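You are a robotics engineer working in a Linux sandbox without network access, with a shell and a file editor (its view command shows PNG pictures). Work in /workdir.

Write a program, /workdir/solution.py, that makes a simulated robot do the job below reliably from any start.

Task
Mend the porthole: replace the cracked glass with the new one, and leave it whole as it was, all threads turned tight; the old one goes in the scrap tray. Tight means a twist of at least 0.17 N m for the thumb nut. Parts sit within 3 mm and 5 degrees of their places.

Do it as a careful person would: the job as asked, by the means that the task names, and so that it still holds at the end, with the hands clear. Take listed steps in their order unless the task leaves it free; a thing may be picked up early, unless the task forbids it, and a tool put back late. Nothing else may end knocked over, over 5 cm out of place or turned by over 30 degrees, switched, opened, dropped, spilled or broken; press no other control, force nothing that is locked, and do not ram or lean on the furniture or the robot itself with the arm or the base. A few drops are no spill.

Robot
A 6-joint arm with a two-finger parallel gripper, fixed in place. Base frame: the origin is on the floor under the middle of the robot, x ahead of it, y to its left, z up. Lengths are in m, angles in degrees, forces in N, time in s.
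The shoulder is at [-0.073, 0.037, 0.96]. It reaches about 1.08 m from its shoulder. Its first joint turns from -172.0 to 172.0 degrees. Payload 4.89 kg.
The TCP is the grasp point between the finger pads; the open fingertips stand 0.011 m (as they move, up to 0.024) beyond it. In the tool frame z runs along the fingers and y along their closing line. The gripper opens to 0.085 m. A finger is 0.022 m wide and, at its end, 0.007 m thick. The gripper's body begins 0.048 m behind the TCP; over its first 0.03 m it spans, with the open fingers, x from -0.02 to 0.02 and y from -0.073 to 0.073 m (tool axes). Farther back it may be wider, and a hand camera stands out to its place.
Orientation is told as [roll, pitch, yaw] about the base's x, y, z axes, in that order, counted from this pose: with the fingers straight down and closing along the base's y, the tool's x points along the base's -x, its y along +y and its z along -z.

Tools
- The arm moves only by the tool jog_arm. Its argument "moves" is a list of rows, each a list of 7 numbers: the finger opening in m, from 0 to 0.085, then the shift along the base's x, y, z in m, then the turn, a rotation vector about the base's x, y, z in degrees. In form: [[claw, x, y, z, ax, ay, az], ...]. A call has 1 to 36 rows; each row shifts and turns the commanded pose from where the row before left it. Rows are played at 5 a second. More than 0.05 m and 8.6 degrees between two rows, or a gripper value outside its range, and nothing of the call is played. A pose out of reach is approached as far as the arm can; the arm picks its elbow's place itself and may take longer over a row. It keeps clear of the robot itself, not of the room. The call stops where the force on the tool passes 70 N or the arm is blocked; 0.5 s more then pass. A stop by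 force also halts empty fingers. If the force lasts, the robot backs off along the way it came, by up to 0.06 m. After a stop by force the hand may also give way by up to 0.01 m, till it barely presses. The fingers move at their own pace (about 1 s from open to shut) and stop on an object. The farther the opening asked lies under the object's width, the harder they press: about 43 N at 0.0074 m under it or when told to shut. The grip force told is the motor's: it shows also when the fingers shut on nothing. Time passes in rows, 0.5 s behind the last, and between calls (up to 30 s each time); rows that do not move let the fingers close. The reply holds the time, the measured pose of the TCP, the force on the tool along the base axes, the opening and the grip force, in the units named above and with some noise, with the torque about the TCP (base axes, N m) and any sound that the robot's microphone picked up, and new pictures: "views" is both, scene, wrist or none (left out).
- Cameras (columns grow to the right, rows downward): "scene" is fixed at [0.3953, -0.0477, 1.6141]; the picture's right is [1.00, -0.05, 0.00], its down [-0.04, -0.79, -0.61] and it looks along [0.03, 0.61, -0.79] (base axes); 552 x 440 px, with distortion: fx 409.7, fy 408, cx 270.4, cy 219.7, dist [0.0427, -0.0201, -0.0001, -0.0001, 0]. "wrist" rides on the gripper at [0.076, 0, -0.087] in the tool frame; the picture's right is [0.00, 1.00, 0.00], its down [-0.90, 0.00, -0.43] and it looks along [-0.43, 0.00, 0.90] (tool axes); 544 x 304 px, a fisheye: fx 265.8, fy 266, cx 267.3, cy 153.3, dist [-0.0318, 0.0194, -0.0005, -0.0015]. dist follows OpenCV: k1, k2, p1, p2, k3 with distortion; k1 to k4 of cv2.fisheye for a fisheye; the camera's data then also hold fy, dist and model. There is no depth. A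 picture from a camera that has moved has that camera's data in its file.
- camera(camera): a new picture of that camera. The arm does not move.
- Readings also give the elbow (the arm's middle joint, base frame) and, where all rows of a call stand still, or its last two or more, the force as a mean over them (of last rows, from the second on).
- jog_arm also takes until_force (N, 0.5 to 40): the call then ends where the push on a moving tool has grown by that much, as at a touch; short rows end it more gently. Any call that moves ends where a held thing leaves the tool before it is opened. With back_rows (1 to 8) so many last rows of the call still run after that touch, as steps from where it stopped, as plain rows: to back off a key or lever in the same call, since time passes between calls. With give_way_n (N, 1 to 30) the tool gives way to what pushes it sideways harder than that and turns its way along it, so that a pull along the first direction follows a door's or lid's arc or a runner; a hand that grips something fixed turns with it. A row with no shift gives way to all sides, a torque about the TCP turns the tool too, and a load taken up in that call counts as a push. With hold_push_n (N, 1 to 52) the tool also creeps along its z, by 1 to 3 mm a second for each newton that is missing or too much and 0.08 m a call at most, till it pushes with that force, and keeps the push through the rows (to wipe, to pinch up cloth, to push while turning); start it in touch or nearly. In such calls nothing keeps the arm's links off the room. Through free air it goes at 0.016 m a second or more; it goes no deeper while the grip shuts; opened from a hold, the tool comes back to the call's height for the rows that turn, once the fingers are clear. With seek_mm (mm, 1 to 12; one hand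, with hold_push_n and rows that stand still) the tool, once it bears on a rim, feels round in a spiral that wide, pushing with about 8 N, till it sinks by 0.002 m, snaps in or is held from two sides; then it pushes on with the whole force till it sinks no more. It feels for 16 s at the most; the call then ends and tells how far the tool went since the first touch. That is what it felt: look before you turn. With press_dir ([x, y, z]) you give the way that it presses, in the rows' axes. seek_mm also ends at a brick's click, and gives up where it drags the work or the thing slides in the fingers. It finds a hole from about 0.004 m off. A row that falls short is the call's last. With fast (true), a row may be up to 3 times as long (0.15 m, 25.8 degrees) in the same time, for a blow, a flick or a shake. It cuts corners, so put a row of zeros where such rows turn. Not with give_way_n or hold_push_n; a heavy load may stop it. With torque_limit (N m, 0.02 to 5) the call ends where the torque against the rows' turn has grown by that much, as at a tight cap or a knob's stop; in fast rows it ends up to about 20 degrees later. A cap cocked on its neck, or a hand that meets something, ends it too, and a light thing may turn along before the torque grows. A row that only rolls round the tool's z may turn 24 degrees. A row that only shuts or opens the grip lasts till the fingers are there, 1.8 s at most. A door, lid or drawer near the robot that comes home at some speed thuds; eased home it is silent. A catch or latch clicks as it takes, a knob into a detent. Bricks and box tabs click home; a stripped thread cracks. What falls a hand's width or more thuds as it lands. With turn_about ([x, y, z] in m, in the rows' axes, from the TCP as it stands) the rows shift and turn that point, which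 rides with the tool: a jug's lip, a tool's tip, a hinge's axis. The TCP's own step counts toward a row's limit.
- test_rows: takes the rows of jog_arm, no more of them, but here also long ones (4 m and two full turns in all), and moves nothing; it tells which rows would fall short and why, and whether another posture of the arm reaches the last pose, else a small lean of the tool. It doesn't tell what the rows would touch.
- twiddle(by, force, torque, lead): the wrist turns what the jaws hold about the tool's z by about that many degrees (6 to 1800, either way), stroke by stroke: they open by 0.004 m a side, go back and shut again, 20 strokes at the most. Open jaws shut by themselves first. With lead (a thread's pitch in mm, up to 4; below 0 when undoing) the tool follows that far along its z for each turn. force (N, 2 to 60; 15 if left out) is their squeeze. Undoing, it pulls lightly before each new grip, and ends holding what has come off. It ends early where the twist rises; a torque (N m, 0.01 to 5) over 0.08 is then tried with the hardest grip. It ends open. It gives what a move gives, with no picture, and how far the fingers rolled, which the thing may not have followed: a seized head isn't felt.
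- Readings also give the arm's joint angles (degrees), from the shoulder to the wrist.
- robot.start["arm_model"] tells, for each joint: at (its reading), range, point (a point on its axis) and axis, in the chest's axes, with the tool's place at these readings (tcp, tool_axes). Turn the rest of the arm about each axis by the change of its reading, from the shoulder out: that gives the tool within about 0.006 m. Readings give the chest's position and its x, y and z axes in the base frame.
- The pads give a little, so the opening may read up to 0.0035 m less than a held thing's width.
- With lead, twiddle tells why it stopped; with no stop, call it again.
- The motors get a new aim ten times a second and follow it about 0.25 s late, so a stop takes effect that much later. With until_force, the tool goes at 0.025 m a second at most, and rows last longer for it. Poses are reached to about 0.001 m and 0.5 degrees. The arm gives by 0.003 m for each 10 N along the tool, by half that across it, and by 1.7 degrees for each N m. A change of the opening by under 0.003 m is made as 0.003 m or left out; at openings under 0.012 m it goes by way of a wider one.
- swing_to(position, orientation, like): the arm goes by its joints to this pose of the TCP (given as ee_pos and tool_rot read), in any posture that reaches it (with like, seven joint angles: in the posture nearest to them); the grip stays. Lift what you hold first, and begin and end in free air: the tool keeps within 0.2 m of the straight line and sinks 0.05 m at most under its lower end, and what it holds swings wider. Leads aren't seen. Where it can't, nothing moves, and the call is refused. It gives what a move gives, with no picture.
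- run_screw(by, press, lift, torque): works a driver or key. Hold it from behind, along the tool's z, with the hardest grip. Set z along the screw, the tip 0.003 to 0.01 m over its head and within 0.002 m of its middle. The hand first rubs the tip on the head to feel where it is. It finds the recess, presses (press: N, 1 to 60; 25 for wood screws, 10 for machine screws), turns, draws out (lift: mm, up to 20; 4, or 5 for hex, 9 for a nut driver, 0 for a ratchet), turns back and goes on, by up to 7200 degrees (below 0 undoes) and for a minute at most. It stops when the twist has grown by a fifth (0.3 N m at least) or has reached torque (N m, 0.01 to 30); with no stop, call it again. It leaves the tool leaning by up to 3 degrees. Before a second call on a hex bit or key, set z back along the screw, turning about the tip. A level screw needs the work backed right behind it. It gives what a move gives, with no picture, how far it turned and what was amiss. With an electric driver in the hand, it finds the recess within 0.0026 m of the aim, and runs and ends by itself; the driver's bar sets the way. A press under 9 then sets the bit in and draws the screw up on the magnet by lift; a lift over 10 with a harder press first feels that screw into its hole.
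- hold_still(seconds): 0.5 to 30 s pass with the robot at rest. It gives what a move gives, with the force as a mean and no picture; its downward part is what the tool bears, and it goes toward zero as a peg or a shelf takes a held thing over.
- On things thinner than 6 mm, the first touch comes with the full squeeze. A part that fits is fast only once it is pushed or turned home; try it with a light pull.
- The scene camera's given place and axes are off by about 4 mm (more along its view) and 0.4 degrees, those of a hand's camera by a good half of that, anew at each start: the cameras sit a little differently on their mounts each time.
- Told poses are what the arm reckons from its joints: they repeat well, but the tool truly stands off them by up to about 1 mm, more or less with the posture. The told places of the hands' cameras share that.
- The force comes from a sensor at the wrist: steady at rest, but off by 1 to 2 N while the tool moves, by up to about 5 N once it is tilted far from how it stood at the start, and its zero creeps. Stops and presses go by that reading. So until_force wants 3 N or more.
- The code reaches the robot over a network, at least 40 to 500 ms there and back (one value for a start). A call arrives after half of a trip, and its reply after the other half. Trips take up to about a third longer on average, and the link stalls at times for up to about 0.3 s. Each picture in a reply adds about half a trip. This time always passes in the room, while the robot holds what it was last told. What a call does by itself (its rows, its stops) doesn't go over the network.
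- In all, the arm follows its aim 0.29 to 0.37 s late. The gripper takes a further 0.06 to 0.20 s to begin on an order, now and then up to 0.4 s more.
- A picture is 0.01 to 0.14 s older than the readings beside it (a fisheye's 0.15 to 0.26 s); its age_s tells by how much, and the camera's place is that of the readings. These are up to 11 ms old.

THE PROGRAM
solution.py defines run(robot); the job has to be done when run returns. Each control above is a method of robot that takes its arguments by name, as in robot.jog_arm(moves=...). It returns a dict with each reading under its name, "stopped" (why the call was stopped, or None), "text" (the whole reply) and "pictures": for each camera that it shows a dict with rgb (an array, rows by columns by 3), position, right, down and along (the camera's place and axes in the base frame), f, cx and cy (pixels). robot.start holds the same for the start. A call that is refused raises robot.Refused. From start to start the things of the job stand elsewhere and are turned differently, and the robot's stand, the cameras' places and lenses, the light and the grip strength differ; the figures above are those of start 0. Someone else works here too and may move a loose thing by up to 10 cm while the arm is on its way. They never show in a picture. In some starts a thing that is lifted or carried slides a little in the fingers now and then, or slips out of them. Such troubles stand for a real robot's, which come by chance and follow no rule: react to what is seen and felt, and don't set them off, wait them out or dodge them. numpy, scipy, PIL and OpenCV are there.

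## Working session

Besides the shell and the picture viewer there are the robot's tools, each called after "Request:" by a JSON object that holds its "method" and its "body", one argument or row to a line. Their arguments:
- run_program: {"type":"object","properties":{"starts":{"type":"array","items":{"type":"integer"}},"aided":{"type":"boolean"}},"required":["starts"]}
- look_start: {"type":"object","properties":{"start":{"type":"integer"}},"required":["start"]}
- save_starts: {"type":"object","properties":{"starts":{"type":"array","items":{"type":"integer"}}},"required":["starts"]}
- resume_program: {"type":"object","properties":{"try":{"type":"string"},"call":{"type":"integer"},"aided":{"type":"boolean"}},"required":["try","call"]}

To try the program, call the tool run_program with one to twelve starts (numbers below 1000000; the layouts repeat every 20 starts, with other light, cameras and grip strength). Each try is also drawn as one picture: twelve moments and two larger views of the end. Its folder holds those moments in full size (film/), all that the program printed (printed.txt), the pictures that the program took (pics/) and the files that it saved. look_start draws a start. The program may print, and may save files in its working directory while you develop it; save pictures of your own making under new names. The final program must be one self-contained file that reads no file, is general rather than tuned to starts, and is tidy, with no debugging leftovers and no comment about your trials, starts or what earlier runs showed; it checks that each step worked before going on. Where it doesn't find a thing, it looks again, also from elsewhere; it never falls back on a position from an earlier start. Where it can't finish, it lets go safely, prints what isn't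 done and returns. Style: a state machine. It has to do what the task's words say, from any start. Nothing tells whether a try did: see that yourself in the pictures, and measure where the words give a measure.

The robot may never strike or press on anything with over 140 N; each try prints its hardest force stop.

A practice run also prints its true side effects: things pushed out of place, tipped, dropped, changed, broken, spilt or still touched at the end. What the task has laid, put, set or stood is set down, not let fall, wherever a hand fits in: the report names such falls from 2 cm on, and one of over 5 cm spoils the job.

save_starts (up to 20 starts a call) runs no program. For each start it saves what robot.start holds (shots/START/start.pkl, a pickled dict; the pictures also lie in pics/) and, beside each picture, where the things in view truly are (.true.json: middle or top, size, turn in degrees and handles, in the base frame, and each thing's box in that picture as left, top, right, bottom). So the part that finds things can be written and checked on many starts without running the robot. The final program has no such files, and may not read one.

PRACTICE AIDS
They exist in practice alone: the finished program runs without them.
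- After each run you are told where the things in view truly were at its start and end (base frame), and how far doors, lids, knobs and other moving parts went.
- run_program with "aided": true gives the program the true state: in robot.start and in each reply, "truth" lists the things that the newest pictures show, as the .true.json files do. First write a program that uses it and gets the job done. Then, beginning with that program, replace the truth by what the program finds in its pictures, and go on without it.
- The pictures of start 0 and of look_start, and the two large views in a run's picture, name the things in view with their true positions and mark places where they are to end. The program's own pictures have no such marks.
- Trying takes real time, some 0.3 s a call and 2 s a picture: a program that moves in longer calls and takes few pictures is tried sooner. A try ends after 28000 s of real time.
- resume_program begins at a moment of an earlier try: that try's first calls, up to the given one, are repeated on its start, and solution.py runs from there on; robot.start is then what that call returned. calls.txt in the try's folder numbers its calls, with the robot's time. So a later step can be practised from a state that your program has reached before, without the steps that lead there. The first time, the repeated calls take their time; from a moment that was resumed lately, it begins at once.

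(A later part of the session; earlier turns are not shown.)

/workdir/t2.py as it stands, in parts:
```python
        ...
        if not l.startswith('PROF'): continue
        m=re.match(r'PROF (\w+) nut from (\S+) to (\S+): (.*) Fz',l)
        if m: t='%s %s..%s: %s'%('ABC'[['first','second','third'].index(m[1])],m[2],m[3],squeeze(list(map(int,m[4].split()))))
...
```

```bash
cd /workdir && sed -n '/^def _after/,$p' x_exp5.py | cut -c1-200; for d in runs/021_*; do echo "--- $d"; grep PROF $d/log.txt | grep -v -E 'NUTS|catches|twiddle' | sed 's/PROF //;s/ nut from//' | cut -c1-170 | head -7; done
```

```text
def _after(name, fn):
    f = getattr(Job, name)
    def g(self):
        r = f(self)
        if r is None or r.__name__ != name: r = fn(self) or r
        return r
    g.__name__ = name; setattr(Job, name, g)
def _deep(job, nut, strokes, step=10):
    for _ in range(strokes):
        job.spanner.turns_out[nut] = 0.0
        nut.seat = pose(nut.seat[:3, 3] * (1, 1, 0) + (0, 0, 0.06 - max(0, _CNT[nut] - 2160) / 360000))
        _prof(job, nut, -320, step, limit=9); hit = max(_ST["tz"][-20:]) > 30
        if hit: _prof(job, nut, 30, 5, go=False, limit=9); _prof(job, nut, -45, 5, go=False, limit=9)
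        job.spanner.let_go(); _show(job, "seat")
        if hit and max(_ST["tz"][-5:]) > 25: break
def _tw(job, nut, by):
    arm, sp = job.arm, job.spanner
    sp.go_to(nut, -100)
    arm.reading = o = arm.robot.twiddle(by=by, force=20, torque=0.3, lead=1); arm.aim = arm.hand
    _log("PROF twiddle", nut.name, o["ee_pos"][2], o["text"].split("chest axes")[1].replace("\n", " | ")[50:]); sp.turns_out[nut] = 0.0; sp.let_go(); _show(job, "tw")
def fit_nuts(job):
    mode, nuts = _MODE[_layout()], job.bench.nuts
    if mode == "even":
        for nut in nuts:
            if not nut.fitted: _thread(job, nut)
        for total in (-100, -20, -20, -20, -20, -30, -30, -30, -45, -45):
            for nut in nuts: _prof(job, nut, total, 5, limit=9); job.spanner.let_go()
            _show(job, "round")
    elif mode == "twiddle":
        for nut in nuts:
            if not nut.fitted: _thread(job, nut); _tw(job, nut, 1500)
        for nut in nuts: _tw(job, nut, 500)
        for nut in nuts: _prof(job, nut, 40, 5, limit=9); job.spanner.let_go()
    else:
        _thread(job, nuts[0]); _deep(job, nuts[0], 6)
Job.fit_nuts = fit_nuts
def _old(j):
    if _MODE[_layout()] == "parked":
        while not j.put_aside(j.bench.old_glass): pass
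        return j.fit_nuts
_after("remove_bezel", _old)
_after("scrap_old_glass", lambda j: j.fit_nuts if _MODE[_layout()] == "noglass" else None)
_after("fit_new_glass", lambda j: j.fit_nuts if _MODE[_layout()] == "glassonly" else None)
_after("fit_bezel", lambda j: j.fit_nuts if _MODE[_layout()] == "noguard" else None)
TIME_LIMIT = 1100
--- runs/021_start300
first 2031 to 2350: 3 1 3 2 3 2 2 2 2 3 5 16 24 28 17 20 28 15 20 28 10 20 25 16 20 26 15 19 28 16 22 28 Fz 0.0
first 2350 to 2669: 21 27 16 19 26 15 21 27 14 20 27 15 20 26 15 21 27 15 21 25 14 20 27 12 20 27 14 19 24 15 20 25 Fz -0.3
first 2669 to 2989: 21 27 16 19 29 15 22 28 18 19 27 15 21 29 17 21 28 16 20 27 16 22 30 16 20 29 15 22 29 16 20 28 Fz 0.0
first 2989 to 2959: -12 -16 -26 -22 -19 -12 Fz -0.1
first 2959 to 3004: 16 21 25 24 37 29 16 16 8 Fz -0.4
first 3004 to 3323: 20 31 17 20 30 17 22 29 16 24 32 16 22 32 16 19 29 15 21 25 17 21 26 14 21 29 16 21 29 17 20 29 Fz -0.2
first 3323 to 3294: -11 -19 -24 -23 -17 -13 Fz -0.4
--- runs/021_start301
first 2030 to 2350: -1 1 1 0 1 0 2 0 2 3 6 15 23 39 25 8 37 27 7 39 26 10 39 26 10 39 25 8 38 26 10 39 Fz 0.2
first 2350 to 2321: -27 -27 -25 -15 -12 -9 Fz -0.5
first 2321 to 2365: 9 13 16 22 23 38 32 24 18 Fz 0.2
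--- runs/021_start302
first 2031 to 2350: 1 0 3 1 2 -2 4 3 4 2 4 4 1 5 3 4 5 3 4 3 2 3 4 3 3 2 4 3 5 3 5 2 Fz -2.2
first 2350 to 2670: 2 3 3 4 4 3 1 3 2 3 5 3 -2 3 5 2 4 4 3 8 3 4 4 4 4 4 3 5 8 4 1 4 Fz -1.6
first 2670 to 2990: 4 3 4 4 5 8 3 1 5 6 5 4 7 5 25 10 22 3 8 11 11 34 14 4 9 9 6 0 27 5 12 10 Fz 1.6
first 2990 to 2961: -4 -8 -8 -8 -7 -12 Fz 1.7
first 2961 to 3005: 4 3 1 6 10 8 7 5 32 Fz 1.6
--- runs/021_start306
first 2030 to 2130: 1 5 2 4 3 5 2 5 3 3 4 5 3 5 4 2 3 3 2 2 Fz -1.0
second 2031 to 2130: 1 0 1 2 0 1 1 0 1 0 -1 2 1 0 2 1 0 1 0 3 Fz -0.6
third 2030 to 2130: 1 2 3 4 0 1 3 4 2 4 4 2 2 2 2 2 4 3 8 7 Fz -0.1
first 2130 to 2149: 4 10 26 5 Fz -0.2
second 2130 to 2150: 3 4 4 7 Fz -0.4
third 2130 to 2150: 1 3 7 5 Fz -0.2
first 2149 to 2169: 2 3 2 5 Fz -0.2
--- runs/021_start309
first 2030 to 2349: 2 2 2 4 3 3 3 3 3 2 8 18 24 34 15 35 34 15 34 35 15 32 34 10 34 33 14 34 33 11 32 32 Fz 0.3
first 2349 to 2320: -15 -15 -26 -23 -19 -14 Fz 0.2
first 2320 to 2365: 17 22 22 33 41 34 25 10 11 Fz 0.7
first 2365 to 2684: 30 35 15 33 34 15 30 35 14 32 33 16 32 32 13 32 33 15 32 33 14 33 34 15 33 33 13 31 33 14 33 33 Fz 0.4
first 2684 to 2655: -13 -16 -26 -25 -20 -15 Fz 0.2
first 2655 to 2699: 16 20 23 31 41 33 24 15 10 Fz 0.6
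first 2699 to 3019: 28 35 15 33 34 15 33 34 14 33 34 14 33 32 15 32 32 14 32 33 14 31 33 14 33 33 9 32 33 14 32 33 Fz 0.4
--- runs/021_start311
first 2031 to 2350: 3 1 1 3 3 2 2 3 3 3 6 16 27 26 12 30 33 13 34 32 15 34 33 16 34 31 15 35 32 15 34 32 Fz 0.7
first 2350 to 2321: -12 -13 -23 -23 -18 -14 Fz 0.1
first 2321 to 2365: 19 23 26 32 40 30 23 13 14 Fz 0.3
first 2365 to 2684: 28 33 14 31 30 14 33 32 15 32 31 14 32 30 13 31 25 13 34 30 15 29 26 13 32 31 15 32 32 14 31 30 Fz 0.3
first 2684 to 2655: -14 -16 -25 -25 -19 -14 Fz 0.3
first 2655 to 2700: 15 22 25 30 39 31 25 15 12 Fz 0.9
first 2700 to 3019: 32 31 12 32 32 15 33 31 14 32 31 13 32 30 14 33 31 13 33 32 15 33 32 14 32 30 14 33 31 14 33 30 Fz 0.0
--- runs/021_start312
first 2031 to 1991: 6 -17 -40 -33 -27 -15 -9 -19 Fz -1.0
second 2030 to 1991: 0 -7 -7 -5 -5 -12 -13 -14 Fz -1.0
third 2030 to 1991: -18 -17 -13 3 -17 -26 -23 -6 Fz -1.5
--- runs/021_start313
first 2031 to 2350: 2 2 3 4 2 4 2 3 3 1 3 2 2 2 3 1 3 4 3 3 3 3 3 3 3 3 4 5 4 4 5 5 Fz -2.5
first 2350 to 2670: 2 4 3 4 6 4 3 5 4 3 5 3 4 7 3 4 4 4 3 5 3 5 7 3 4 5 4 3 3 6 4 8 Fz -2.9
first 2670 to 2989: 3 2 4 4 2 3 3 5 14 3 4 4 5 4 5 4 6 9 28 8 5 11 9 44 31 15 8 6 12 14 33 34 Fz 0.7
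first 2989 to 2960: -13 -12 -5 -3 -5 -6 Fz -0.1
first 2960 to 3004: 8 7 8 24 34 8 5 6 11 Fz 0.2
first 3004 to 3324: 10 15 41 26 11 48 31 16 23 9 12 21 33 34 17 36 37 19 22 38 22 28 38 23 21 17 19 29 7 48 30 6 Fz 0.8
first 3324 to 3295: -13 -11 -39 -36 -29 -21 Fz 0.0
```

```bash
cd /workdir && grep -n "_MODE *=" x_exp5.py x_exp7.py x_exp9.py x_exp10.py x_exp11.py | cut -c1-400; sed -n '/^def _m(/,$p' x_exp9.py | cut -c1-200; for d in runs/028_* runs/030_*; do echo "--- $d $(grep -c PROF $d/log.txt)"; done | tr '\n' ' '
```

```text
x_exp5.py:46:_MODE = {0: "noglass", 1: "noguard", 2: "alone", 6: "even", 9: "parked", 11: "glassonly", 12: "twiddle", 13: "alone", 10: "twiddle"}
x_exp7.py:40:_MODE = {0: ("new", 0, (1, 2, 0), 0), 1: ("new", 0, (2, 0, 1), 0), 2: ("new", 0, (0, 1, 2), 1), 6: ("new", 120, (0, 1, 2), 0), 9: ("old", 120, (0, 1, 2), 0), 11: ("old", 0, (0, 1, 2), 0),
x_exp9.py:45:_MODE = {0: "notray", 1: "new_guard", 2: "old_guard", 6: "noglass", 9: "latch", 11: "old_newtray", 12: "notray", 13: "latch", 10: "new_guard", 7: "noglass", 15: "latch", 19: "only_guard"}
x_exp10.py:45:_MODE = {0: "old", 1: "old_newpark", 2: "old_newtray", 6: "old_viatray", 9: "closed_newpark", 11: "old", 12: "old_newpark", 13: "old_newtray", 10: "old_viatray", 7: "closed_newpark", 15: "new_yaw", 19: "new_yaw"}
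x_exp11.py:45:_MODE = {0: "knob", 2: "knob", 6: "knob", 9: "knob", 1: "finger", 7: "finger", 10: "finger", 12: "finger", 11: "tilt", 13: "tilt", 15: "tilt", 19: "finger"}
def _m(): return _MODE.get(_ST.setdefault("lay", _layout()), "latch")
def _after(name, fn):
    f = getattr(Job, name)
    def g(self):
        r = f(self)
        if r is None or r.__name__ != name: r = fn(self) or r
        return r
    g.__name__ = name; setattr(Job, name, g)
def _ft(self, f=Job.find_tray): _log("PROF MODE", _m()); return f(self)
_ft.__name__ = "find_tray"; Job.find_tray = _ft
def _low(job, part, z):
    part.seat = pose((0, 0, z)); job.bench.look_at(part); job.handler.take(part)
    h = job.handler.insert(part.seat, 0.006, yaw_of(job.bench.frame.where)); job.handler.release()
    part.seat = pose((0, 0, z + h)); part.fitted = True; job.bench.place(job.bench.frame, job.bench.frame.where)
    _log("PROF low", part.name, "%.1f" % (1000 * (z + h))); return z + h
def _scrap(self, f=Job.scrap_old_glass):
    b, m = self.bench, _m()
    if m == "notray":
        while not self.put_aside(b.old_glass): pass
        return self.fit_new_glass
    if m == "old_guard": return self.fit_guard
    if m == "old_newtray" and not _ST.get("sw"):
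        _ST["sw"] = 1
        while not self.put_aside(b.old_glass): pass
        b.new_glass, b.old_glass = b.old_glass, b.new_glass
    r = f(self)
    if r == self.fit_new_glass and m == "noglass":
        z = _low(self, b.bezel, 0.039); _low(self, b.guard, z + 0.009); return self.fit_nuts
    if r == self.fit_new_glass and m == "only_guard":
        _low(self, b.guard, 0.029); return self.fit_nuts
    return r
_scrap.__name__ = "scrap_old_glass"; Job.scrap_old_glass = _scrap
_after("fit_new_glass", lambda j: j.fit_guard if _m() == "new_guard" else None)
def _fg(self, f=Job.fit_guard):
    if _m() not in ("new_guard", "old_guard"): return f(self)
    _low(self, self.bench.guard, 0.039); return self.fit_nuts
_fg.__name__ = "fit_guard"; Job.fit_guard = _fg
def _fn(self, f=Job.fit_nuts):
    if _m() == "latch": return f(self)
    nuts = self.bench.nuts
    if not nuts[0].fitted: _thread(self, nuts[0])
    _deep(self, nuts[0], 1 if _m() in ("notray", "old_newtray") else 14)
_fn.__name__ = "fit_nuts"; Job.fit_nuts = _fn
def test_nuts(job):
    nuts, sp = job.bench.nuts, job.spanner
    _count(job, "stalled")
    for nut in nuts:
        sp.go_to(nut, 0); _prof(job, nut, 30, 5, go=False, limit=9); _prof(job, nut, -60, 5, go=False, limit=0.3); sp.let_go()
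    _count(job, "tested")
    for _ in range(4):
        for nut in nuts[1:]:
            if _CNT[nut] - 2160 > -150: _prof(job, nut, 120, 10, limit=9); sp.let_go()
        _count(job, "eased")
        if all(_CNT[nut] - 2160 <= -150 for nut in nuts[1:]): break
    sp.go_to(nuts[0], -60); _prof(job, nuts[0], 50, 5, go=False, limit=9); _prof(job, nuts[0], -150, 5, go=False, limit=9); sp.let_go()
    _count(job, "end")
Job.test_nuts = test_nuts
TIME_LIMIT = 1400
--- runs/028_start400 0 --- runs/028_start402 0 --- runs/028_start405 0 --- runs/028_start406 0 --- runs/028_start407 0 --- runs/028_start409 0 --- runs/028_start411 0 --- runs/028_start412 0 --- runs/028_start413 0 --- runs/028_start414 0 --- runs/028_start417 0 --- runs/028_start419 0 --- runs/030_start440 5 --- runs/030_start441 8 --- runs/030_start442 8 --- runs/030_start446 9 --- runs/030_start447 9 --- runs/030_start449 18 --- runs/030_start450 10 --- runs/030_start451 5 --- runs/030_start452 5 --- runs/030_start453 18 --- runs/030_start455 18 --- runs/030_start459 8 
```

```bash
cd /workdir && for d in runs/030_* runs/031_*; do echo "--- $d $(grep 'PROF MODE' $d/log.txt | head -1)"; grep PROF $d/log.txt | grep -v -E 'NUTS|catches|twiddle|MODE' | sed 's/PROF //;s/ nut from//' | cut -c1-150 | head -4; done
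```

```text
--- runs/030_start440 PROF MODE notray
COUNT down [-130] [808] [('gasket', 784, 0), (' bezel', 792, 0), (' guard', 807, 0)] t=740
first -130 to 190: -1 1 1 4 1 0 0 5 1 0 2 2 4 5 2 2 1 1 1 3 3 1 2 1 1 2 3 2 4 -1 3 3 2 2 1 3 4 2 4 3 Fz -3.7
COUNT seat [191] [807] [('gasket', 784, 1), (' bezel', 792, 1), (' guard', 807, 1)] t=805
--- runs/030_start441 PROF MODE new_guard
low guard 42.2
COUNT down [-129] [808] [('gasket', 744, 0), (' bezel', 752, 0), (' guard', 792, 0)] t=674
first -129 to 6: 3 2 2 3 2 4 1 4 2 2 0 2 2 7 13 21 24 Fz -0.2
first 6 to -33: -12 -17 -24 -20 -16 -11 -6 -2 Fz 0.5
--- runs/030_start442 PROF MODE old_guard
low guard 42.4
COUNT down [-130] [808] [('gasket', 744, 0), (' bezel', 752, 0), (' guard', 792, 0)] t=540
first -130 to -3: 2 2 1 2 3 2 2 2 2 2 2 1 3 11 18 24 Fz 0.1
first -3 to -42: -8 -26 -23 -19 -13 -7 -3 -4 Fz -0.2
--- runs/030_start446 PROF MODE noglass
low bezel 40.9
low guard 50.4
COUNT down [-130] [808] [('gasket', 777, 0), (' bezel', 785, 0), (' guard', 800, 0)] t=665
first -130 to -2: 1 3 5 4 2 4 6 2 5 3 2 4 5 14 22 26 Fz -3.4
--- runs/030_start447 PROF MODE noglass
low bezel 40.9
low guard 50.5
COUNT down [-130] [808] [('gasket', 777, 0), (' bezel', 785, 0), (' guard', 800, 0)] t=621
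first -130 to 5: 3 3 3 4 3 2 3 3 3 3 2 2 0 5 12 20 23 Fz 0.0
--- runs/030_start449 PROF MODE latch
COUNT stalled [74, 13, 5] [807, 807, 807] [('gasket', 783, 0), (' bezel', 792, 0), (' guard', 806, 0)] t=1138
first 74 to 43: -6 -10 -9 -8 -4 -6 Fz 0.8
first 43 to 73: 6 6 9 11 18 42 Fz 1.3
second 13 to -17: -1 -8 -8 -5 -6 -5 Fz 3.7
--- runs/030_start450 PROF MODE new_guard
low guard 42.0
COUNT down [-130] [809] [('gasket', 744, 0), (' bezel', 752, 0), (' guard', 792, 0)] t=683
first -130 to 190: 2 1 3 3 3 3 3 0 2 2 2 2 2 2 3 2 0 1 0 2 3 2 3 2 3 2 4 4 3 2 2 2 1 2 -2 1 1 3 2 3 Fz -3.7
COUNT seat [187] [808] [('gasket', 744, 0), (' bezel', 752, 0), (' guard', 792, 0)] t=735
--- runs/030_start451 PROF MODE old_newtray
COUNT down [-130] [808] [('gasket', 784, 0), (' bezel', 792, 0), (' guard', 807, 0)] t=780
first -130 to 190: -1 2 4 4 2 3 1 2 1 2 1 2 3 0 3 2 3 3 2 3 1 2 3 3 4 3 2 1 4 2 3 5 4 2 3 3 2 2 3 0 Fz -3.8
COUNT seat [189] [807] [('gasket', 784, 1), (' bezel', 792, 2), (' guard', 807, 2)] t=830
--- runs/030_start452 PROF MODE notray
COUNT down [-129] [808] [('gasket', 783, 0), (' bezel', 792, 0), (' guard', 806, 0)] t=729
first -129 to 190: 2 1 2 1 1 2 2 2 2 3 2 2 3 2 2 2 1 2 3 2 3 3 3 2 3 3 2 4 3 4 2 2 3 3 2 3 3 3 3 2 Fz -0.4
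COUNT seat [190] [807] [('gasket', 784, 1), (' bezel', 792, 2), (' guard', 807, 2)] t=789
--- runs/030_start453 PROF MODE latch
COUNT stalled [269, 35, 29] [808, 807, 807] [('gasket', 783, 0), (' bezel', 792, 0), (' guard', 806, 0)] t=1369
first 269 to 239: 0 -1 -2 -3 -3 -2 Fz 0.5
first 239 to 283: 0 2 3 3 10 12 7 22 37 Fz 0.0
second 35 to 5: -4 -11 -28 -33 -27 -20 Fz -0.1
--- runs/030_start455 PROF MODE latch
COUNT stalled [68, 39, -1] [807, 807, 807] [('gasket', 783, 0), (' bezel', 792, 0), (' guard', 806, 0)] t=1258
first 68 to 38: -2 -13 -8 -9 -8 -6 Fz 0.9
first 38 to 88: 6 8 10 11 14 27 22 12 10 32 Fz 0.5
second 39 to 9: -12 -20 -11 -11 -14 -11 Fz 0.7
--- runs/030_start459 PROF MODE only_guard
low guard 32.1
COUNT down [-129] [808] [('gasket', 744, 0), (' bezel', 752, 0), (' guard', 782, 0)] t=650
first -129 to 6: 3 4 3 2 5 2 2 2 2 2 2 2 7 16 15 16 25 Fz -0.4
first 6 to -34: -22 -16 -10 -6 -1 -2 -4 -4 Fz -0.1
--- runs/031_start460 PROF MODE old
COUNT down [-129] [809] [('gasket', 783, 0), (' bezel', 792, 0), (' guard', 806, 0)] t=675
first -129 to 191: 3 3 3 3 2 4 2 1 3 3 1 1 2 4 3 2 3 3 -1 3 3 1 1 0 4 2 3 2 3 1 3 2 2 2 2 3 3 2 3 3 Fz -0.3
COUNT seat [191] [808] [('gasket', 783, 0), (' bezel', 792, 0), (' guard', 806, 0)] t=724
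COUNT down [-360, -130] [809, 808] [('gasket', 783, 0), (' bezel', 792, 0), (' guard', 806, 0)] t=838
--- runs/031_start461 PROF MODE old_newpark
COUNT down [-130] [808] [('gasket', 783, 0), (' bezel', 792, 0), (' guard', 806, 0)] t=691
first -130 to 6: 3 3 3 3 4 3 2 2 2 2 1 3 2 6 13 22 25 Fz 0.0
first 6 to -33: -19 -9 -19 -26 -21 -18 -12 -5 Fz -0.2
first -33 to 36: 9 14 19 23 22 40 36 27 18 10 14 38 33 28 Fz -0.1
--- runs/031_start462 PROF MODE old_newtray
COUNT down [-129] [808] [('gasket', 784, 0), (' bezel', 792, 0), (' guard', 807, 0)] t=829
first -129 to 190: 5 5 3 5 4 5 4 3 4 4 4 4 5 2 4 4 4 2 3 4 4 4 4 4 3 5 5 5 6 3 3 5 3 5 3 4 7 4 4 4 Fz -0.3
COUNT seat [190] [807] [('gasket', 784, 2), (' bezel', 792, 2), (' guard', 807, 2)] t=887
COUNT down [-359, -130] [808, 808] [('gasket', 783, 0), (' bezel', 792, 0), (' guard', 806, 0)] t=1006
--- runs/031_start466 PROF MODE old_viatray
COUNT down [-130] [808] [('gasket', 784, 0), (' bezel', 792, 0), (' guard', 807, 0)] t=744
first -130 to 190: 1 2 2 2 2 2 1 1 2 3 2 2 2 1 0 3 2 1 3 1 2 2 2 2 2 2 1 2 1 3 2 4 3 2 2 3 2 2 4 2 Fz -2.7
COUNT seat [190] [807] [('gasket', 784, 1), (' bezel', 792, 2), (' guard', 807, 2)] t=808
COUNT down [-358, -130] [808, 808] [('gasket', 783, 0), (' bezel', 792, 0), (' guard', 806, 0)] t=950
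--- runs/031_start467 PROF MODE closed_newpark
COUNT down [-130] [808] [('gasket', 783, 0), (' bezel', 792, 0), (' guard', 806, 0)] t=451
first -130 to -2: 2 2 3 3 5 3 3 2 3 2 2 2 -1 11 17 24 Fz -0.5
first -2 to -42: -23 -20 -16 -11 -4 -2 -2 -2 Fz -0.7
first -42 to 28: 2 3 7 10 14 20 24 27 31 34 28 20 12 12 Fz -0.7
--- runs/031_start469 PROF MODE closed_newpark
COUNT down [-130] [808] [('gasket', 783, 0), (' bezel', 792, 0), (' guard', 806, 0)] t=433
first -130 to 6: 1 3 3 3 2 2 2 3 1 3 4 1 2 9 14 21 26 Fz -0.1
first 6 to -34: -26 -22 -15 -12 -4 -2 -2 -4 Fz -0.3
first -34 to 36: 4 4 5 9 14 19 23 26 40 38 32 24 16 19 Fz -0.4
--- runs/031_start470 PROF MODE old_viatray
--- runs/031_start471 PROF MODE old
COUNT down [-129] [808] [('gasket', 783, 0), (' bezel', 792, 0), (' guard', 806, 0)] t=711
first -129 to -2: 1 3 3 3 2 3 2 3 3 3 3 3 3 9 16 23 Fz 0.6
first -2 to -41: -10 -21 -18 -11 -6 -3 -2 -3 Fz 0.8
first -41 to 28: 3 3 8 13 17 21 23 28 38 30 22 15 11 26 Fz 0.2
--- runs/031_start472 PROF MODE old_newpark
COUNT down [-129] [808] [('gasket', 784, 0), (' bezel', 792, 0), (' guard', 807, 0)] t=728
first -129 to 78: 1 0 3 3 0 0 4 2 2 2 1 -4 1 3 2 0 -4 3 1 0 3 1 5 3 16 38 Fz 0.4
first 78 to 39: -16 -2 -2 -5 -4 -6 -2 -4 Fz -0.1
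first 39 to 108: 1 2 3 0 1 0 32 37 31 23 15 13 34 35 Fz 0.2
--- runs/031_start473 PROF MODE old_newtray
COUNT down [-129] [808] [('gasket', 783, 0), (' bezel', 792, 0), (' guard', 806, 0)] t=771
first -129 to 38: 3 3 3 3 0 2 1 2 1 3 3 3 4 2 2 7 11 20 2 21 31 Fz 0.3
first 38 to -2: -25 -29 -16 -16 -11 -6 -3 -4 Fz 0.1
first -2 to 68: 1 2 9 14 19 23 23 33 36 25 17 12 14 30 Fz 0.2
--- runs/031_start475 PROF MODE new_yaw
glass [('porthole frame', -95.0), ('glass', -95.0)]
COUNT down [-130] [808] [('gasket', 783, 0), (' bezel', 792, 0), (' guard', 806, 0)] t=684
first -130 to 190: 0 2 2 3 4 2 3 2 1 3 1 2 4 1 2 1 4 0 2 3 1 3 4 3 2 3 3 4 0 4 3 3 3 3 3 1 4 3 3 7 Fz -3.2
COUNT seat [190] [807] [('gasket', 784, 1), (' bezel', 792, 2), (' guard', 807, 2)] t=735
--- runs/031_start479 PROF MODE new_yaw
glass [('porthole frame', -82.0), ('glass', -81.0)]
COUNT down [-130] [808] [('gasket', 783, 0), (' bezel', 792, 0), (' guard', 806, 0)] t=726
first -130 to 190: -1 3 4 3 1 2 1 2 4 2 1 0 3 4 4 2 3 3 3 3 4 3 4 4 2 5 3 3 4 1 2 2 2 3 4 4 0 3 3 3 Fz -2.6
COUNT seat [190] [807] [('gasket', 784, 1), (' bezel', 792, 2), (' guard', 807, 2)] t=779
```

```bash
cd /workdir && for r in 021_start302 021_start313 021_start306 021_start312 021_start310; do echo "--- $r"; grep PROF runs/$r/log.txt | grep -v catches | sed 's/PROF //;s/ nut from//' | sed -E 's/\[0\.[0-9]+, 0\.[0-9]+, (0\.[0-9]+)\]/\1/g' | cut -c1-140 | head -42; done
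```

```text
--- 021_start302
first 2031 to 2350: 1 0 3 1 2 -2 4 3 4 2 4 4 1 5 3 4 5 3 4 3 2 3 4 3 3 2 4 3 5 3 5 2 Fz -2.2
NUTS seat ['-63 z807', '-', '-'] [('gasket', 0.784, 1), ('bezel', 0.792, 2), ('guard', 0.807, 2)]
first 2350 to 2670: 2 3 3 4 4 3 1 3 2 3 5 3 -2 3 5 2 4 4 3 8 3 4 4 4 4 4 3 5 8 4 1 4 Fz -1.6
NUTS seat ['-23 z806', '-', '-'] [('gasket', 0.786, 5), ('bezel', 0.793, 5), ('guard', 0.808, 5)]
first 2670 to 2990: 4 3 4 4 5 8 3 1 5 6 5 4 7 5 25 10 22 3 8 11 11 34 14 4 9 9 6 0 27 5 12 10 Fz 1.6
first 2990 to 2961: -4 -8 -8 -8 -7 -12 Fz 1.7
first 2961 to 3005: 4 3 1 6 10 8 7 5 32 Fz 1.6
NUTS seat ['55 z805', '-', '-'] [('gasket', 0.787, 8), ('bezel', 0.794, 8), ('guard', 0.808, 8)]
--- 021_start313
first 2031 to 2350: 2 2 3 4 2 4 2 3 3 1 3 2 2 2 3 1 3 4 3 3 3 3 3 3 3 3 4 5 4 4 5 5 Fz -2.5
NUTS seat ['-53 z807', '-', '-'] [('gasket', 0.784, 2), ('bezel', 0.792, 2), ('guard', 0.807, 2)]
first 2350 to 2670: 2 4 3 4 6 4 3 5 4 3 5 3 4 7 3 4 4 4 3 5 3 5 7 3 4 5 4 3 3 6 4 8 Fz -2.9
NUTS seat ['-13 z806', '-', '-'] [('gasket', 0.786, 5), ('bezel', 0.793, 6), ('guard', 0.808, 6)]
first 2670 to 2989: 3 2 4 4 2 3 3 5 14 3 4 4 5 4 5 4 6 9 28 8 5 11 9 44 31 15 8 6 12 14 33 34 Fz 0.7
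first 2989 to 2960: -13 -12 -5 -3 -5 -6 Fz -0.1
first 2960 to 3004: 8 7 8 24 34 8 5 6 11 Fz 0.2
NUTS seat ['57 z805', '-', '-'] [('gasket', 0.787, 8), ('bezel', 0.794, 8), ('guard', 0.808, 8)]
first 3004 to 3324: 10 15 41 26 11 48 31 16 23 9 12 21 33 34 17 36 37 19 22 38 22 28 38 23 21 17 19 29 7 48 30 6 Fz 0.8
first 3324 to 3295: -13 -11 -39 -36 -29 -21 Fz 0.0
first 3295 to 3339: 19 7 7 28 21 6 25 50 39 Fz -0.4
NUTS seat ['-26 z805', '-', '-'] [('gasket', 0.788, 9), ('bezel', 0.794, 9), ('guard', 0.809, 9)]
--- 021_start306
first 2030 to 2130: 1 5 2 4 3 5 2 5 3 3 4 5 3 5 4 2 3 3 2 2 Fz -1.0
second 2031 to 2130: 1 0 1 2 0 1 1 0 1 0 -1 2 1 0 2 1 0 1 0 3 Fz -0.6
third 2030 to 2130: 1 2 3 4 0 1 3 4 2 4 4 2 2 2 2 2 4 3 8 7 Fz -0.1
NUTS round ['150 z808', '164 z807', '148 z807'] [('gasket', 0.783, 0), ('bezel', 0.792, 0), ('guard', 0.806, 0)]
first 2130 to 2149: 4 10 26 5 Fz -0.2
second 2130 to 2150: 3 4 4 7 Fz -0.4
third 2130 to 2150: 1 3 7 5 Fz -0.2
NUTS round ['130 z807', '144 z807', '128 z807'] [('gasket', 0.783, 0), ('bezel', 0.792, 0), ('guard', 0.806, 0)]
first 2149 to 2169: 2 3 2 5 Fz -0.2
second 2150 to 2170: 8 10 14 16 Fz -0.5
third 2150 to 2169: 7 11 16 27 Fz -1.0
NUTS round ['110 z807', '128 z807', '109 z807'] [('gasket', 0.783, 0), ('bezel', 0.792, 0), ('guard', 0.806, 0)]
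first 2169 to 2188: 2 6 14 28 Fz -0.7
second 2170 to 2190: 28 27 19 10 Fz -0.7
third 2169 to 2189: 18 39 40 31 Fz -0.6
NUTS round ['97 z807', '125 z807', '106 z807'] [('gasket', 0.783, 0), ('bezel', 0.792, 0), ('guard', 0.806, 0)]
first 2188 to 2208: 18 19 9 22 Fz -0.3
second 2190 to 2209: 27 29 21 12 Fz -0.2
third 2189 to 2208: 8 34 43 29 Fz -0.4
NUTS round ['95 z807', '125 z807', '99 z807'] [('gasket', 0.783, 0), ('bezel', 0.792, 0), ('guard', 0.806, 0)]
first 2208 to 2237: 20 19 7 19 34 37 Fz -0.5
second 2209 to 2238: 37 31 20 11 14 36 Fz -0.8
third 2208 to 2237: 5 4 24 32 38 43 Fz -0.8
NUTS round ['94 z807', '124 z807', '89 z807'] [('gasket', 0.783, 0), ('bezel', 0.792, 0), ('guard', 0.806, 0)]
first 2237 to 2266: 23 22 14 13 31 19 Fz 0.4
second 2238 to 2268: 32 31 24 15 9 32 Fz -0.4
third 2237 to 2266: 25 29 19 11 19 36 Fz -0.7
NUTS round ['87 z807', '123 z807', '88 z807'] [('gasket', 0.783, 0), ('bezel', 0.792, 0), ('guard', 0.806, 0)]
first 2266 to 2295: 11 19 28 25 34 38 Fz -0.5
second 2268 to 2297: 34 32 26 15 10 31 Fz -0.6
third 2266 to 2296: 26 30 24 10 9 28 Fz 0.1
NUTS round ['59 z807', '122 z807', '87 z807'] [('gasket', 0.783, 0), ('bezel', 0.792, 0), ('guard', 0.806, 0)]
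first 2295 to 2340: 28 22 15 7 4 38 44 40 31 Fz -0.7
second 2297 to 2341: 37 34 27 18 11 23 42 38 23 Fz -0.2
third 2296 to 2340: 32 31 23 15 9 31 42 32 26 Fz -0.6
NUTS round ['52 z807', '110 z807', '85 z807'] [('gasket', 0.783, 0), ('bezel', 0.792, 0), ('guard', 0.806, 0)]
first 2340 to 2384: 17 38 34 24 13 4 27 45 35 Fz -0.3
second 2341 to 2386: -11 21 45 39 31 24 14 10 32 Fz -0.7
third 2340 to 2385: 46 34 21 18 10 21 42 38 29 Fz -0.7
NUTS round ['50 z807', '107 z807', '83 z807'] [('gasket', 0.783, 0), ('bezel', 0.792, 0), ('guard', 0.806, 0)]
--- 021_start312
twiddle first nut 0.83 0]] | fingers rolled: 572.0 | strokes: 5 | stopped: the twist at the wrist rose to the torque asked for
NUTS tw ['6 z806', '-', '-'] [('gasket', 0.786, 5), ('bezel', 0.793, 5), ('guard', 0.808, 5)]
twiddle second nut 0.8319 0]] | fingers rolled: 1.0 | strokes: 2 | stopped: the twist at the wrist rose to the torque asked for
NUTS tw ['20 z806', '-99 z811', '-'] [('gasket', 0.785, 4), ('bezel', 0.793, 4), ('guard', 0.807, 4)]
twiddle third nut 0.8319 0]] | fingers rolled: 28.0 | strokes: 2 | stopped: the twist at the wrist rose to the torque asked for
NUTS tw ['40 z806', '-89 z811', '-162 z810'] [('gasket', 0.785, 3), ('bezel', 0.793, 3), ('guard', 0.807, 3)]
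twiddle first nut 0.8316 0]] | fingers rolled: 9.0 | strokes: 2 | stopped: the twist at the wrist rose to the torque asked for
NUTS tw ['39 z806', '-88 z811', '-161 z810'] [('gasket', 0.785, 3), ('bezel', 0.793, 3), ('guard', 0.807, 3)]
twiddle second nut 0.8312 0]] | fingers rolled: 218.0 | strokes: 4 | stopped: the twist at the wrist rose to the torque asked for
NUTS tw ['39 z806', '74 z810', '-157 z810'] [('gasket', 0.785, 3), ('bezel', 0.793, 3), ('guard', 0.807, 3)]
twiddle third nut 0.831 0]] | fingers rolled: 0.0 | strokes: 2 | stopped: the twist at the wrist rose to the torque asked for
NUTS tw ['39 z806', '78 z810', '-161 z810'] [('gasket', 0.785, 3), ('bezel', 0.793, 3), ('guard', 0.807, 3)]
first 2031 to 1991: 6 -17 -40 -33 -27 -15 -9 -19 Fz -1.0
second 2030 to 1991: 0 -7 -7 -5 -5 -12 -13 -14 Fz -1.0
third 2030 to 1991: -18 -17 -13 3 -17 -26 -23 -6 Fz -1.5
--- 021_start310grep: runs/021_start310/log.txt: No such file or directory
```

```bash
cd /workdir && sed -n '/^def _c(/,$p' x_exp11.py | cut -c1-190 | head -52; for r in 032_start480 032_start481 ; do echo "--- $r"; grep PROF runs/$r/log.txt | grep -v -E 'catches' | sed 's/PROF //;s/ nut from//' | sed -E "s/\[\('gasket.*guard', ([0-9]+, [0-9]+)\)\]/G\1/" | cut -c1-120 | head -20; done
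```

```text
def _c(nut): return _CNT[nut] - 2160
def _to(job, nut, target, step=8):
    d = target - _c(nut); n = max(1, round(abs(d) / step))
    _prof(job, nut, -d, abs(d) / n, limit=0.33); job.spanner.let_go()
def _knob(job, force):
    arm, b = job.arm, job.bench
    goal = pose(apply(b.frame.where, (0, 0, 0.076 + finger_reach(0))), yaw_of(arm.aim))
    arm.move(*b.travel(raised(goal, 0.03))); arm.set_fingers(0.0); arm.move(raised(goal, 0.005))
    arm.feel(raised(goal, -0.03), force, 0.001); arm.play(arm.still(8)); _log("PROF knob", arm.reading["ft_force"], "%.1f" % (1000 * (arm.hand - goal)[2, 3]))
    arm.move(raised(goal, 0.03), step=0.005)
def _tilt(job, nut):
    arm, b = job.arm, job.bench
    out = (b.frame.where @ nut.seat)[:3, 3] - b.frame.where[:3, 3]; way = bearing(out)
    hand = pose(apply(b.guard.where, b.guard.grip), way + 90)
    arm.opening = b.guard.opening; arm.move(*b.travel(raised(hand, 0.03))); arm.feel(hand, 6, 0.003); arm.set_fingers(b.guard.squeeze)
    pivot = pose(b.guard.where[:3, 3] + polar(0.026, way), way); start = arm.aim
    for a, dz in ((2, -0.0005), (4, -0.001), (0, 0)):
        goal = raised(pivot @ pose(pitch=a) @ np.linalg.inv(pivot) @ start, dz)
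        arm.look(goal); _log("PROF tilt", a, arm.reading["ft_force"], arm.reading["wrist_torque"], [(t["name"][-6:], round(1000 * t["centre"][2]), t["tilt"]) for t in _ST["truth"] if t["name
    arm.set_fingers(b.guard.opening); arm.move(raised(arm.aim, 0.03))
def _finger(job, nut, force):
    arm, b, sp = job.arm, job.bench, job.spanner
    way = bearing((b.frame.where @ nut.seat)[:3, 3] - b.frame.where[:3, 3])
    place = sp.hand_at(nut)[:3, 3]
    yaw = min((way + 90 + 25, way - 90 + 25), key=lambda y: abs(wrap(y - arm.heading(place))))
    hand = pose(place, yaw); arm.opening = 0.029
    arm.move(*b.travel(raised(hand, 0.024))); arm.feel(hand, 6, 0.003)
    hit = arm.feel(raised(hand, -0.014), force, 0.001); f0 = arm.reading["ft_force"]; z = 1000 * (arm.hand - hand)[2, 3]
    arm.set_fingers(nut.squeeze); f1 = arm.reading["ft_force"]
    _log("PROF finger", hit, "%.1f" % z, f0, f1, arm.width)
    _prof(job, nut, -50, 5, limit=0.4, go=False); sp.let_go()
def _fn(self):
    nuts, m = self.bench.nuts, _m(); _log("PROF MODE", m)
    if m == "tilt":
        for nut in nuts[:2]:
            if nut in _ST.setdefault("done", []): continue
            if not nut.fitted: _thread(self, nut)
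            _ST["done"].append(nut)
            _to(self, nut, -10); _tilt(self, nut); _to(self, nut, 40, 5); _to(self, nut, -50, 5); _count(self, "back"); _to(self, nut, 40, 5); _to(self, nut, -200, 24)
        return None
    for nut in nuts:
        if not nut.fitted: _thread(self, nut)
    if m == "knob":
        for nut in nuts: _to(self, nut, -10)
        _count(self, "near"); _knob(self, 38)
        for nut in nuts: _to(self, nut, 25, 5); _to(self, nut, -45, 5)
        _count(self, "end")
    else:
        for nut, force in zip(nuts, (4, 7, 12)):
            _to(self, nut, -55); _finger(self, nut, force); _to(self, nut, _c(nut) + 25, 5); _to(self, nut, -60, 5); _count(self, "after")
_fn.__name__ = "fit_nuts"; Job.fit_nuts = _fn
TIME_LIMIT = 1200
--- 032_start480
MODE knob
MODE knob
COUNT down [-130] [808] G806, 0 t=814
COUNT down [-130, -130] [808, 808] G806, 0 t=914
COUNT down [-130, -129, -130] [808, 808, 808] G806, 0 t=1011
first -130 to -10: 1 1 0 3 2 3 1 2 1 2 2 1 2 4 1 Fz 0.9
second -129 to -10: 2 2 0 4 2 1 0 -1 2 2 2 0 2 2 1 Fz 0.2
third -130 to -10: 0 2 2 1 1 2 1 2 1 1 3 2 5 4 4 Fz 0.5
COUNT near [-11, -10, -14] [808, 807, 807] G806, 0 t=1103
knob [-0.5, -0.7, 2.8] 0.3
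first -11 to 25: 3 3 2 2 1 7 17 Fz 0.3
first 25 to -45: -4 -5 -3 -3 -3 -3 -5 -10 -2 -3 -1 -3 -5 -4 Fz 0.2
second -10 to 24: 4 9 9 14 32 22 14 Fz 0.2
second 24 to -45: -7 -10 -10 -8 -7 -6 -6 -5 -6 -4 -4 -4 -4 -5 Fz 0.2
third -14 to 25: 8 20 9 7 5 7 8 11 Fz 0.4
third 25 to -45: -3 -5 -7 -7 -13 -4 -3 -3 -5 -3 -6 -3 -4 -4 Fz 0.7
COUNT end [-47, -51, -47] [808, 807, 807] G806, 0 t=1270
--- 032_start481
MODE finger
COUNT down [-130] [808] G806, 0 t=719
MODE finger
COUNT down [-131, -130] [808, 808] G806, 0 t=884
COUNT down [-131, -130, -130] [808, 808, 809] G806, 0 t=980
first -131 to -55: 1 2 3 1 2 2 2 1 2 Fz 0.8
finger True -5.1 [1.1, 0.5, 1.3] [0.4, 0.6, 0.8] 0.0248
first -55 to -6: 1 1 3 2 1 4 2 2 1 2 Fz 0.8
first -6 to 19: 4 3 5 3 3 Fz 0.7
first 19 to -60: 1 1 -1 -2 -1 -2 0 -1 -2 -1 -3 -1 -1 -1 -2 -3 Fz 0.8
COUNT after [-59, -130, -130] [808, 808, 809] G806, 0 t=1072
second -130 to -55: 6 6 4 3 3 6 6 2 6 Fz 0.3
finger True -4.7 [0.1, 0.7, 1.9] [0.6, 0.5, 0.5] 0.0244
second -55 to -5: 3 3 4 5 5 5 5 5 2 4 Fz 0.7
second -5 to 19: 3 7 5 7 8 Fz 0.4
second 19 to -60: -3 -3 -1 0 -1 -2 -2 -3 -1 -3 -1 -2 -3 -2 -2 -2 Fz 3.5
COUNT after [-59, -59, -130] [808, 808, 809] G806, 0 t=1162
third -130 to -55: 1 0 3 4 1 5 1 6 0 Fz 0.8
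finger True -4.9 [0.9, -1.1, 1.6] [0.6, 0.2, 0.5] 0.0248
third -55 to -5: 5 5 4 2 3 1 4 3 1 3 Fz 0.4
```

```bash
cd /workdir && sed -n '20,60p' x_r.py | cut -c1-200; for r in 034_start489 035_start489 036_start489; do echo "--- $r"; grep PROF runs/$r/log.txt | grep -v -E 'catches' | sed 's/PROF //;s/ nut from//' | sed -E "s/\[\('gasket.*guard', ([0-9]+, [0-9]+)\)\]/G\1/" | cut -c1-130 | head -30; done
```

```text
    arm.play(arm.rows([raised(arm.aim, up)], 0.001) + arm.still(2)); _log("PROF pull", arm.reading["ft_force"])
    _prof(job, nut, -angle, 5, limit=0.33, go=False); sp.let_go()
def _begin(self):
    for n in self.bench.nuts: n.fitted = True; self.spanner.turns_out[n] = SHORT; _CNT[n] = 2160 - 130
    self.arm.aim = self.arm.hand; self.arm.opening = WIDE; self.bench.check(self.bench.frame); _count(self, "begin")
    return self.bench.nuts
import glob as _g
_ST["resume"] = sorted(_g.glob("/workdir/runs/032_start489/state*.pk"), key=lambda s: int(s.split("state")[-1][:-3]))[-1]
TIME_LIMIT = 1300
def _restore(job, d, f=_restore):
    f(job, d); job.bench.guard.fitted = True; job.bench.place(job.bench.frame, job.bench.frame.where); return job.fit_nuts
--- 034_start489
COUNT begin [-130, -130, -130] [808, 808, 808] G806, 0 t=867
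first -130 to -55: 3 6 1 2 1 2 4 1 4 Fz 0.1
finger -4.5 [0.3, 0.8, 4.2] [0.4, 0.7, 3.6] 0.0244
first -55 to -10: 5 2 2 4 2 2 3 3 5 Fz 2.7
first -10 to 15: 0 2 4 2 4 Fz 0.4
first 15 to -130: -3 0 -3 -2 -4 -2 -1 -1 -2 -1 0 -1 -2 -2 -1 -2 1 -4 Fz 0.0
second -130 to -60: 2 4 2 3 3 2 6 2 3 Fz 1.0
pull [-0.3, 1.3, -5.2]
second -58 to 11: 0 2 3 4 4 4 1 4 5 5 3 3 6 18 Fz -6.2
second 11 to -130: 0 -6 -3 -2 -5 -3 -3 -4 -2 -4 -2 -3 -2 -4 -3 -2 -2 -3 Fz 2.3
third -130 to -45: -3 0 2 0 1 -1 1 0 0 0 1 Fz 0.1
finger -5.6 [-0.6, 0.7, 7.5] [-1.8, -0.9, 8.5] 0.0248
third -45 to -16: 3 3 5 6 11 26 Fz 8.8
third -16 to 9: 2 2 4 1 6 Fz 0.4
third 9 to -60: -3 -7 -3 -5 -5 -2 -3 -3 -1 -4 -3 -3 -3 -3 Fz 2.1
COUNT end [-130, -133, -61] [808, 808, 808] G806, 0 t=1088
--- 035_start489
COUNT begin [-130, -130, -130] [808, 808, 808] G806, 0 t=867
[{'name': 'glass', 'centre': [0.622, 0.47, 0.776], 'size': [0.052, 0.052, 0.016], 'yaw': 91.0, 'tilt': 0, 'foot_top_z': [0.768, 0.
first -130 to -330: 0 -2 -4 -2 -2 0 0 2 Fz 0.1
second -130 to -330: 1 0 -5 0 -2 1 -1 -2 Fz 0.2
third -130 to -330: -3 -2 -3 -3 -2 -2 -2 -3 Fz 0.0
first -330 to -110: 1 0 1 3 2 6 4 2 1 Fz 1.7
W fir -102 (783, 0) (792, 0) (806, 0) 808
W fir -6 (783, 0) (792, 0) (806, 0) 807
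W fir 18 (784, 0) (792, 0) (806, 0) 807
W fir 42 (784, 0) (792, 0) (807, 0) 807
W fir 58 (784, 0) (792, 1) (807, 1) 807
W fir 74 (784, 1) (792, 1) (807, 1) 807
first 137 to -160: -2 0 -4 -3 -4 -3 -3 -3 -4 -4 -3 -2 Fz -0.7
first -160 to -330: -1 -4 -5 -5 -3 -4 -5 Fz -0.3
second -330 to -111: -1 1 -3 0 0 2 0 13 38 Fz -0.4
W sec -103 (783, 0) (792, 0) (807, 0) 808
second 133 to -160: -15 -2 -2 -1 -1 -2 -4 0 1 -3 -4 -5 Fz -0.4
second -160 to -330: 2 -2 -3 0 -2 -3 -2 Fz -0.1
third -330 to -111: 3 0 -1 1 3 3 4 13 27 Fz 0.6
W thi -103 (783, 0) (792, 0) (807, 0) 808
third 132 to -160: -3 -20 -3 -2 1 -3 0 -1 -1 0 2 -1 Fz 0.5
third -160 to -330: 3 2 0 0 -3 1 0 Fz -0.1
--- 036_start489
COUNT begin [-130, -130, -130] [808, 808, 808] G806, 0 t=867
second -130 to -330: 0 0 -2 -2 -2 -2 -2 0 Fz -0.5
third -130 to -330: -1 -4 0 -1 3 1 -4 -1 Fz 0.1
first -130 to 137: 4 -2 2 4 2 3 3 4 3 3 3 Fz 2.2
first 137 to -160: -1 -2 2 -1 2 0 2 1 1 -1 0 1 Fz -0.1
COUNT tilted [-161, -331, -330] [808, 808, 808] G807, 0 t=951
second -331 to -190: 2 2 4 1 3 3 Fz 2.7
second -190 to -130: -1 4 1 0 2 4 6 7 11 34 Fz -0.8
second -130 to -175: -6 -11 -6 -4 -4 -4 -4 -3 -5 Fz 0.0
second -175 to -130: 0 1 4 3 4 5 11 25 35 Fz -0.1
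third -330 to -190: 1 2 4 17 4 13 Fz 0.6
third -190 to -185: 32 Fz 0.1
COUNT begin [-161, -132, -216] [808, 808, 808] G807, 0 t=1037
second -132 to -330: -1 -4 -3 4 -5 -3 -1 0 Fz -0.5
third -216 to -330: 4 1 -3 -1 -1 Fz -0.3
first -161 to 137: -3 2 2 3 -1 1 3 2 3 2 3 3 Fz -0.2
first 137 to -160: -2 1 0 -1 2 1 1 4 -2 -1 2 -1 Fz -0.1
COUNT tilted [-161, -331, -330] [808, 808, 808] G807, 0 t=1119
second -331 to -190: -2 2 4 0 4 3 Fz 0.8
second -190 to 50: 2 4 3 3 3 3 2 3 1 2 3 2 2 4 0 0 2 2 4 4 4 1 3 3 4 4 3 2 3 6 3 5 4 2 3 4 2 4 2 7 Fz -2.9
third -330 to -190: -3 2 1 4 4 7 Fz 0.6
third -190 to -47: 3 3 2 4 1 1 8 14 15 2 2 3 2 4 13 24 14 6 3 3 2 4 23 36 Fz 0.1
third -47 to -90: -1 -7 -9 -4 -7 -4 -14 -26 -33 Fz 0.0
third -90 to -47: 1 4 5 6 5 0 12 21 34 Fz -1.0
COUNT BC [-161, 42, -54] [808, 807, 808] G806, 0 t=1246
first -161 to 54: 0 0 4 3 1 2 0 4 0 2 2 0 3 2 10 1 3 2 5 8 22 26 7 10 14 21 38 Fz -0.1
first 54 to 10: -17 -13 -14 -11 -9 -6 -7 -13 -19 Fz -0.1
first 10 to 54: 1 9 13 14 13 18 17 18 37 Fz 0.1
COUNT A [45, 40, -61] [807, 807, 808] G806, 0 t=1298
second 40 to 59: 11 5 19 33 Fz 0.3
```

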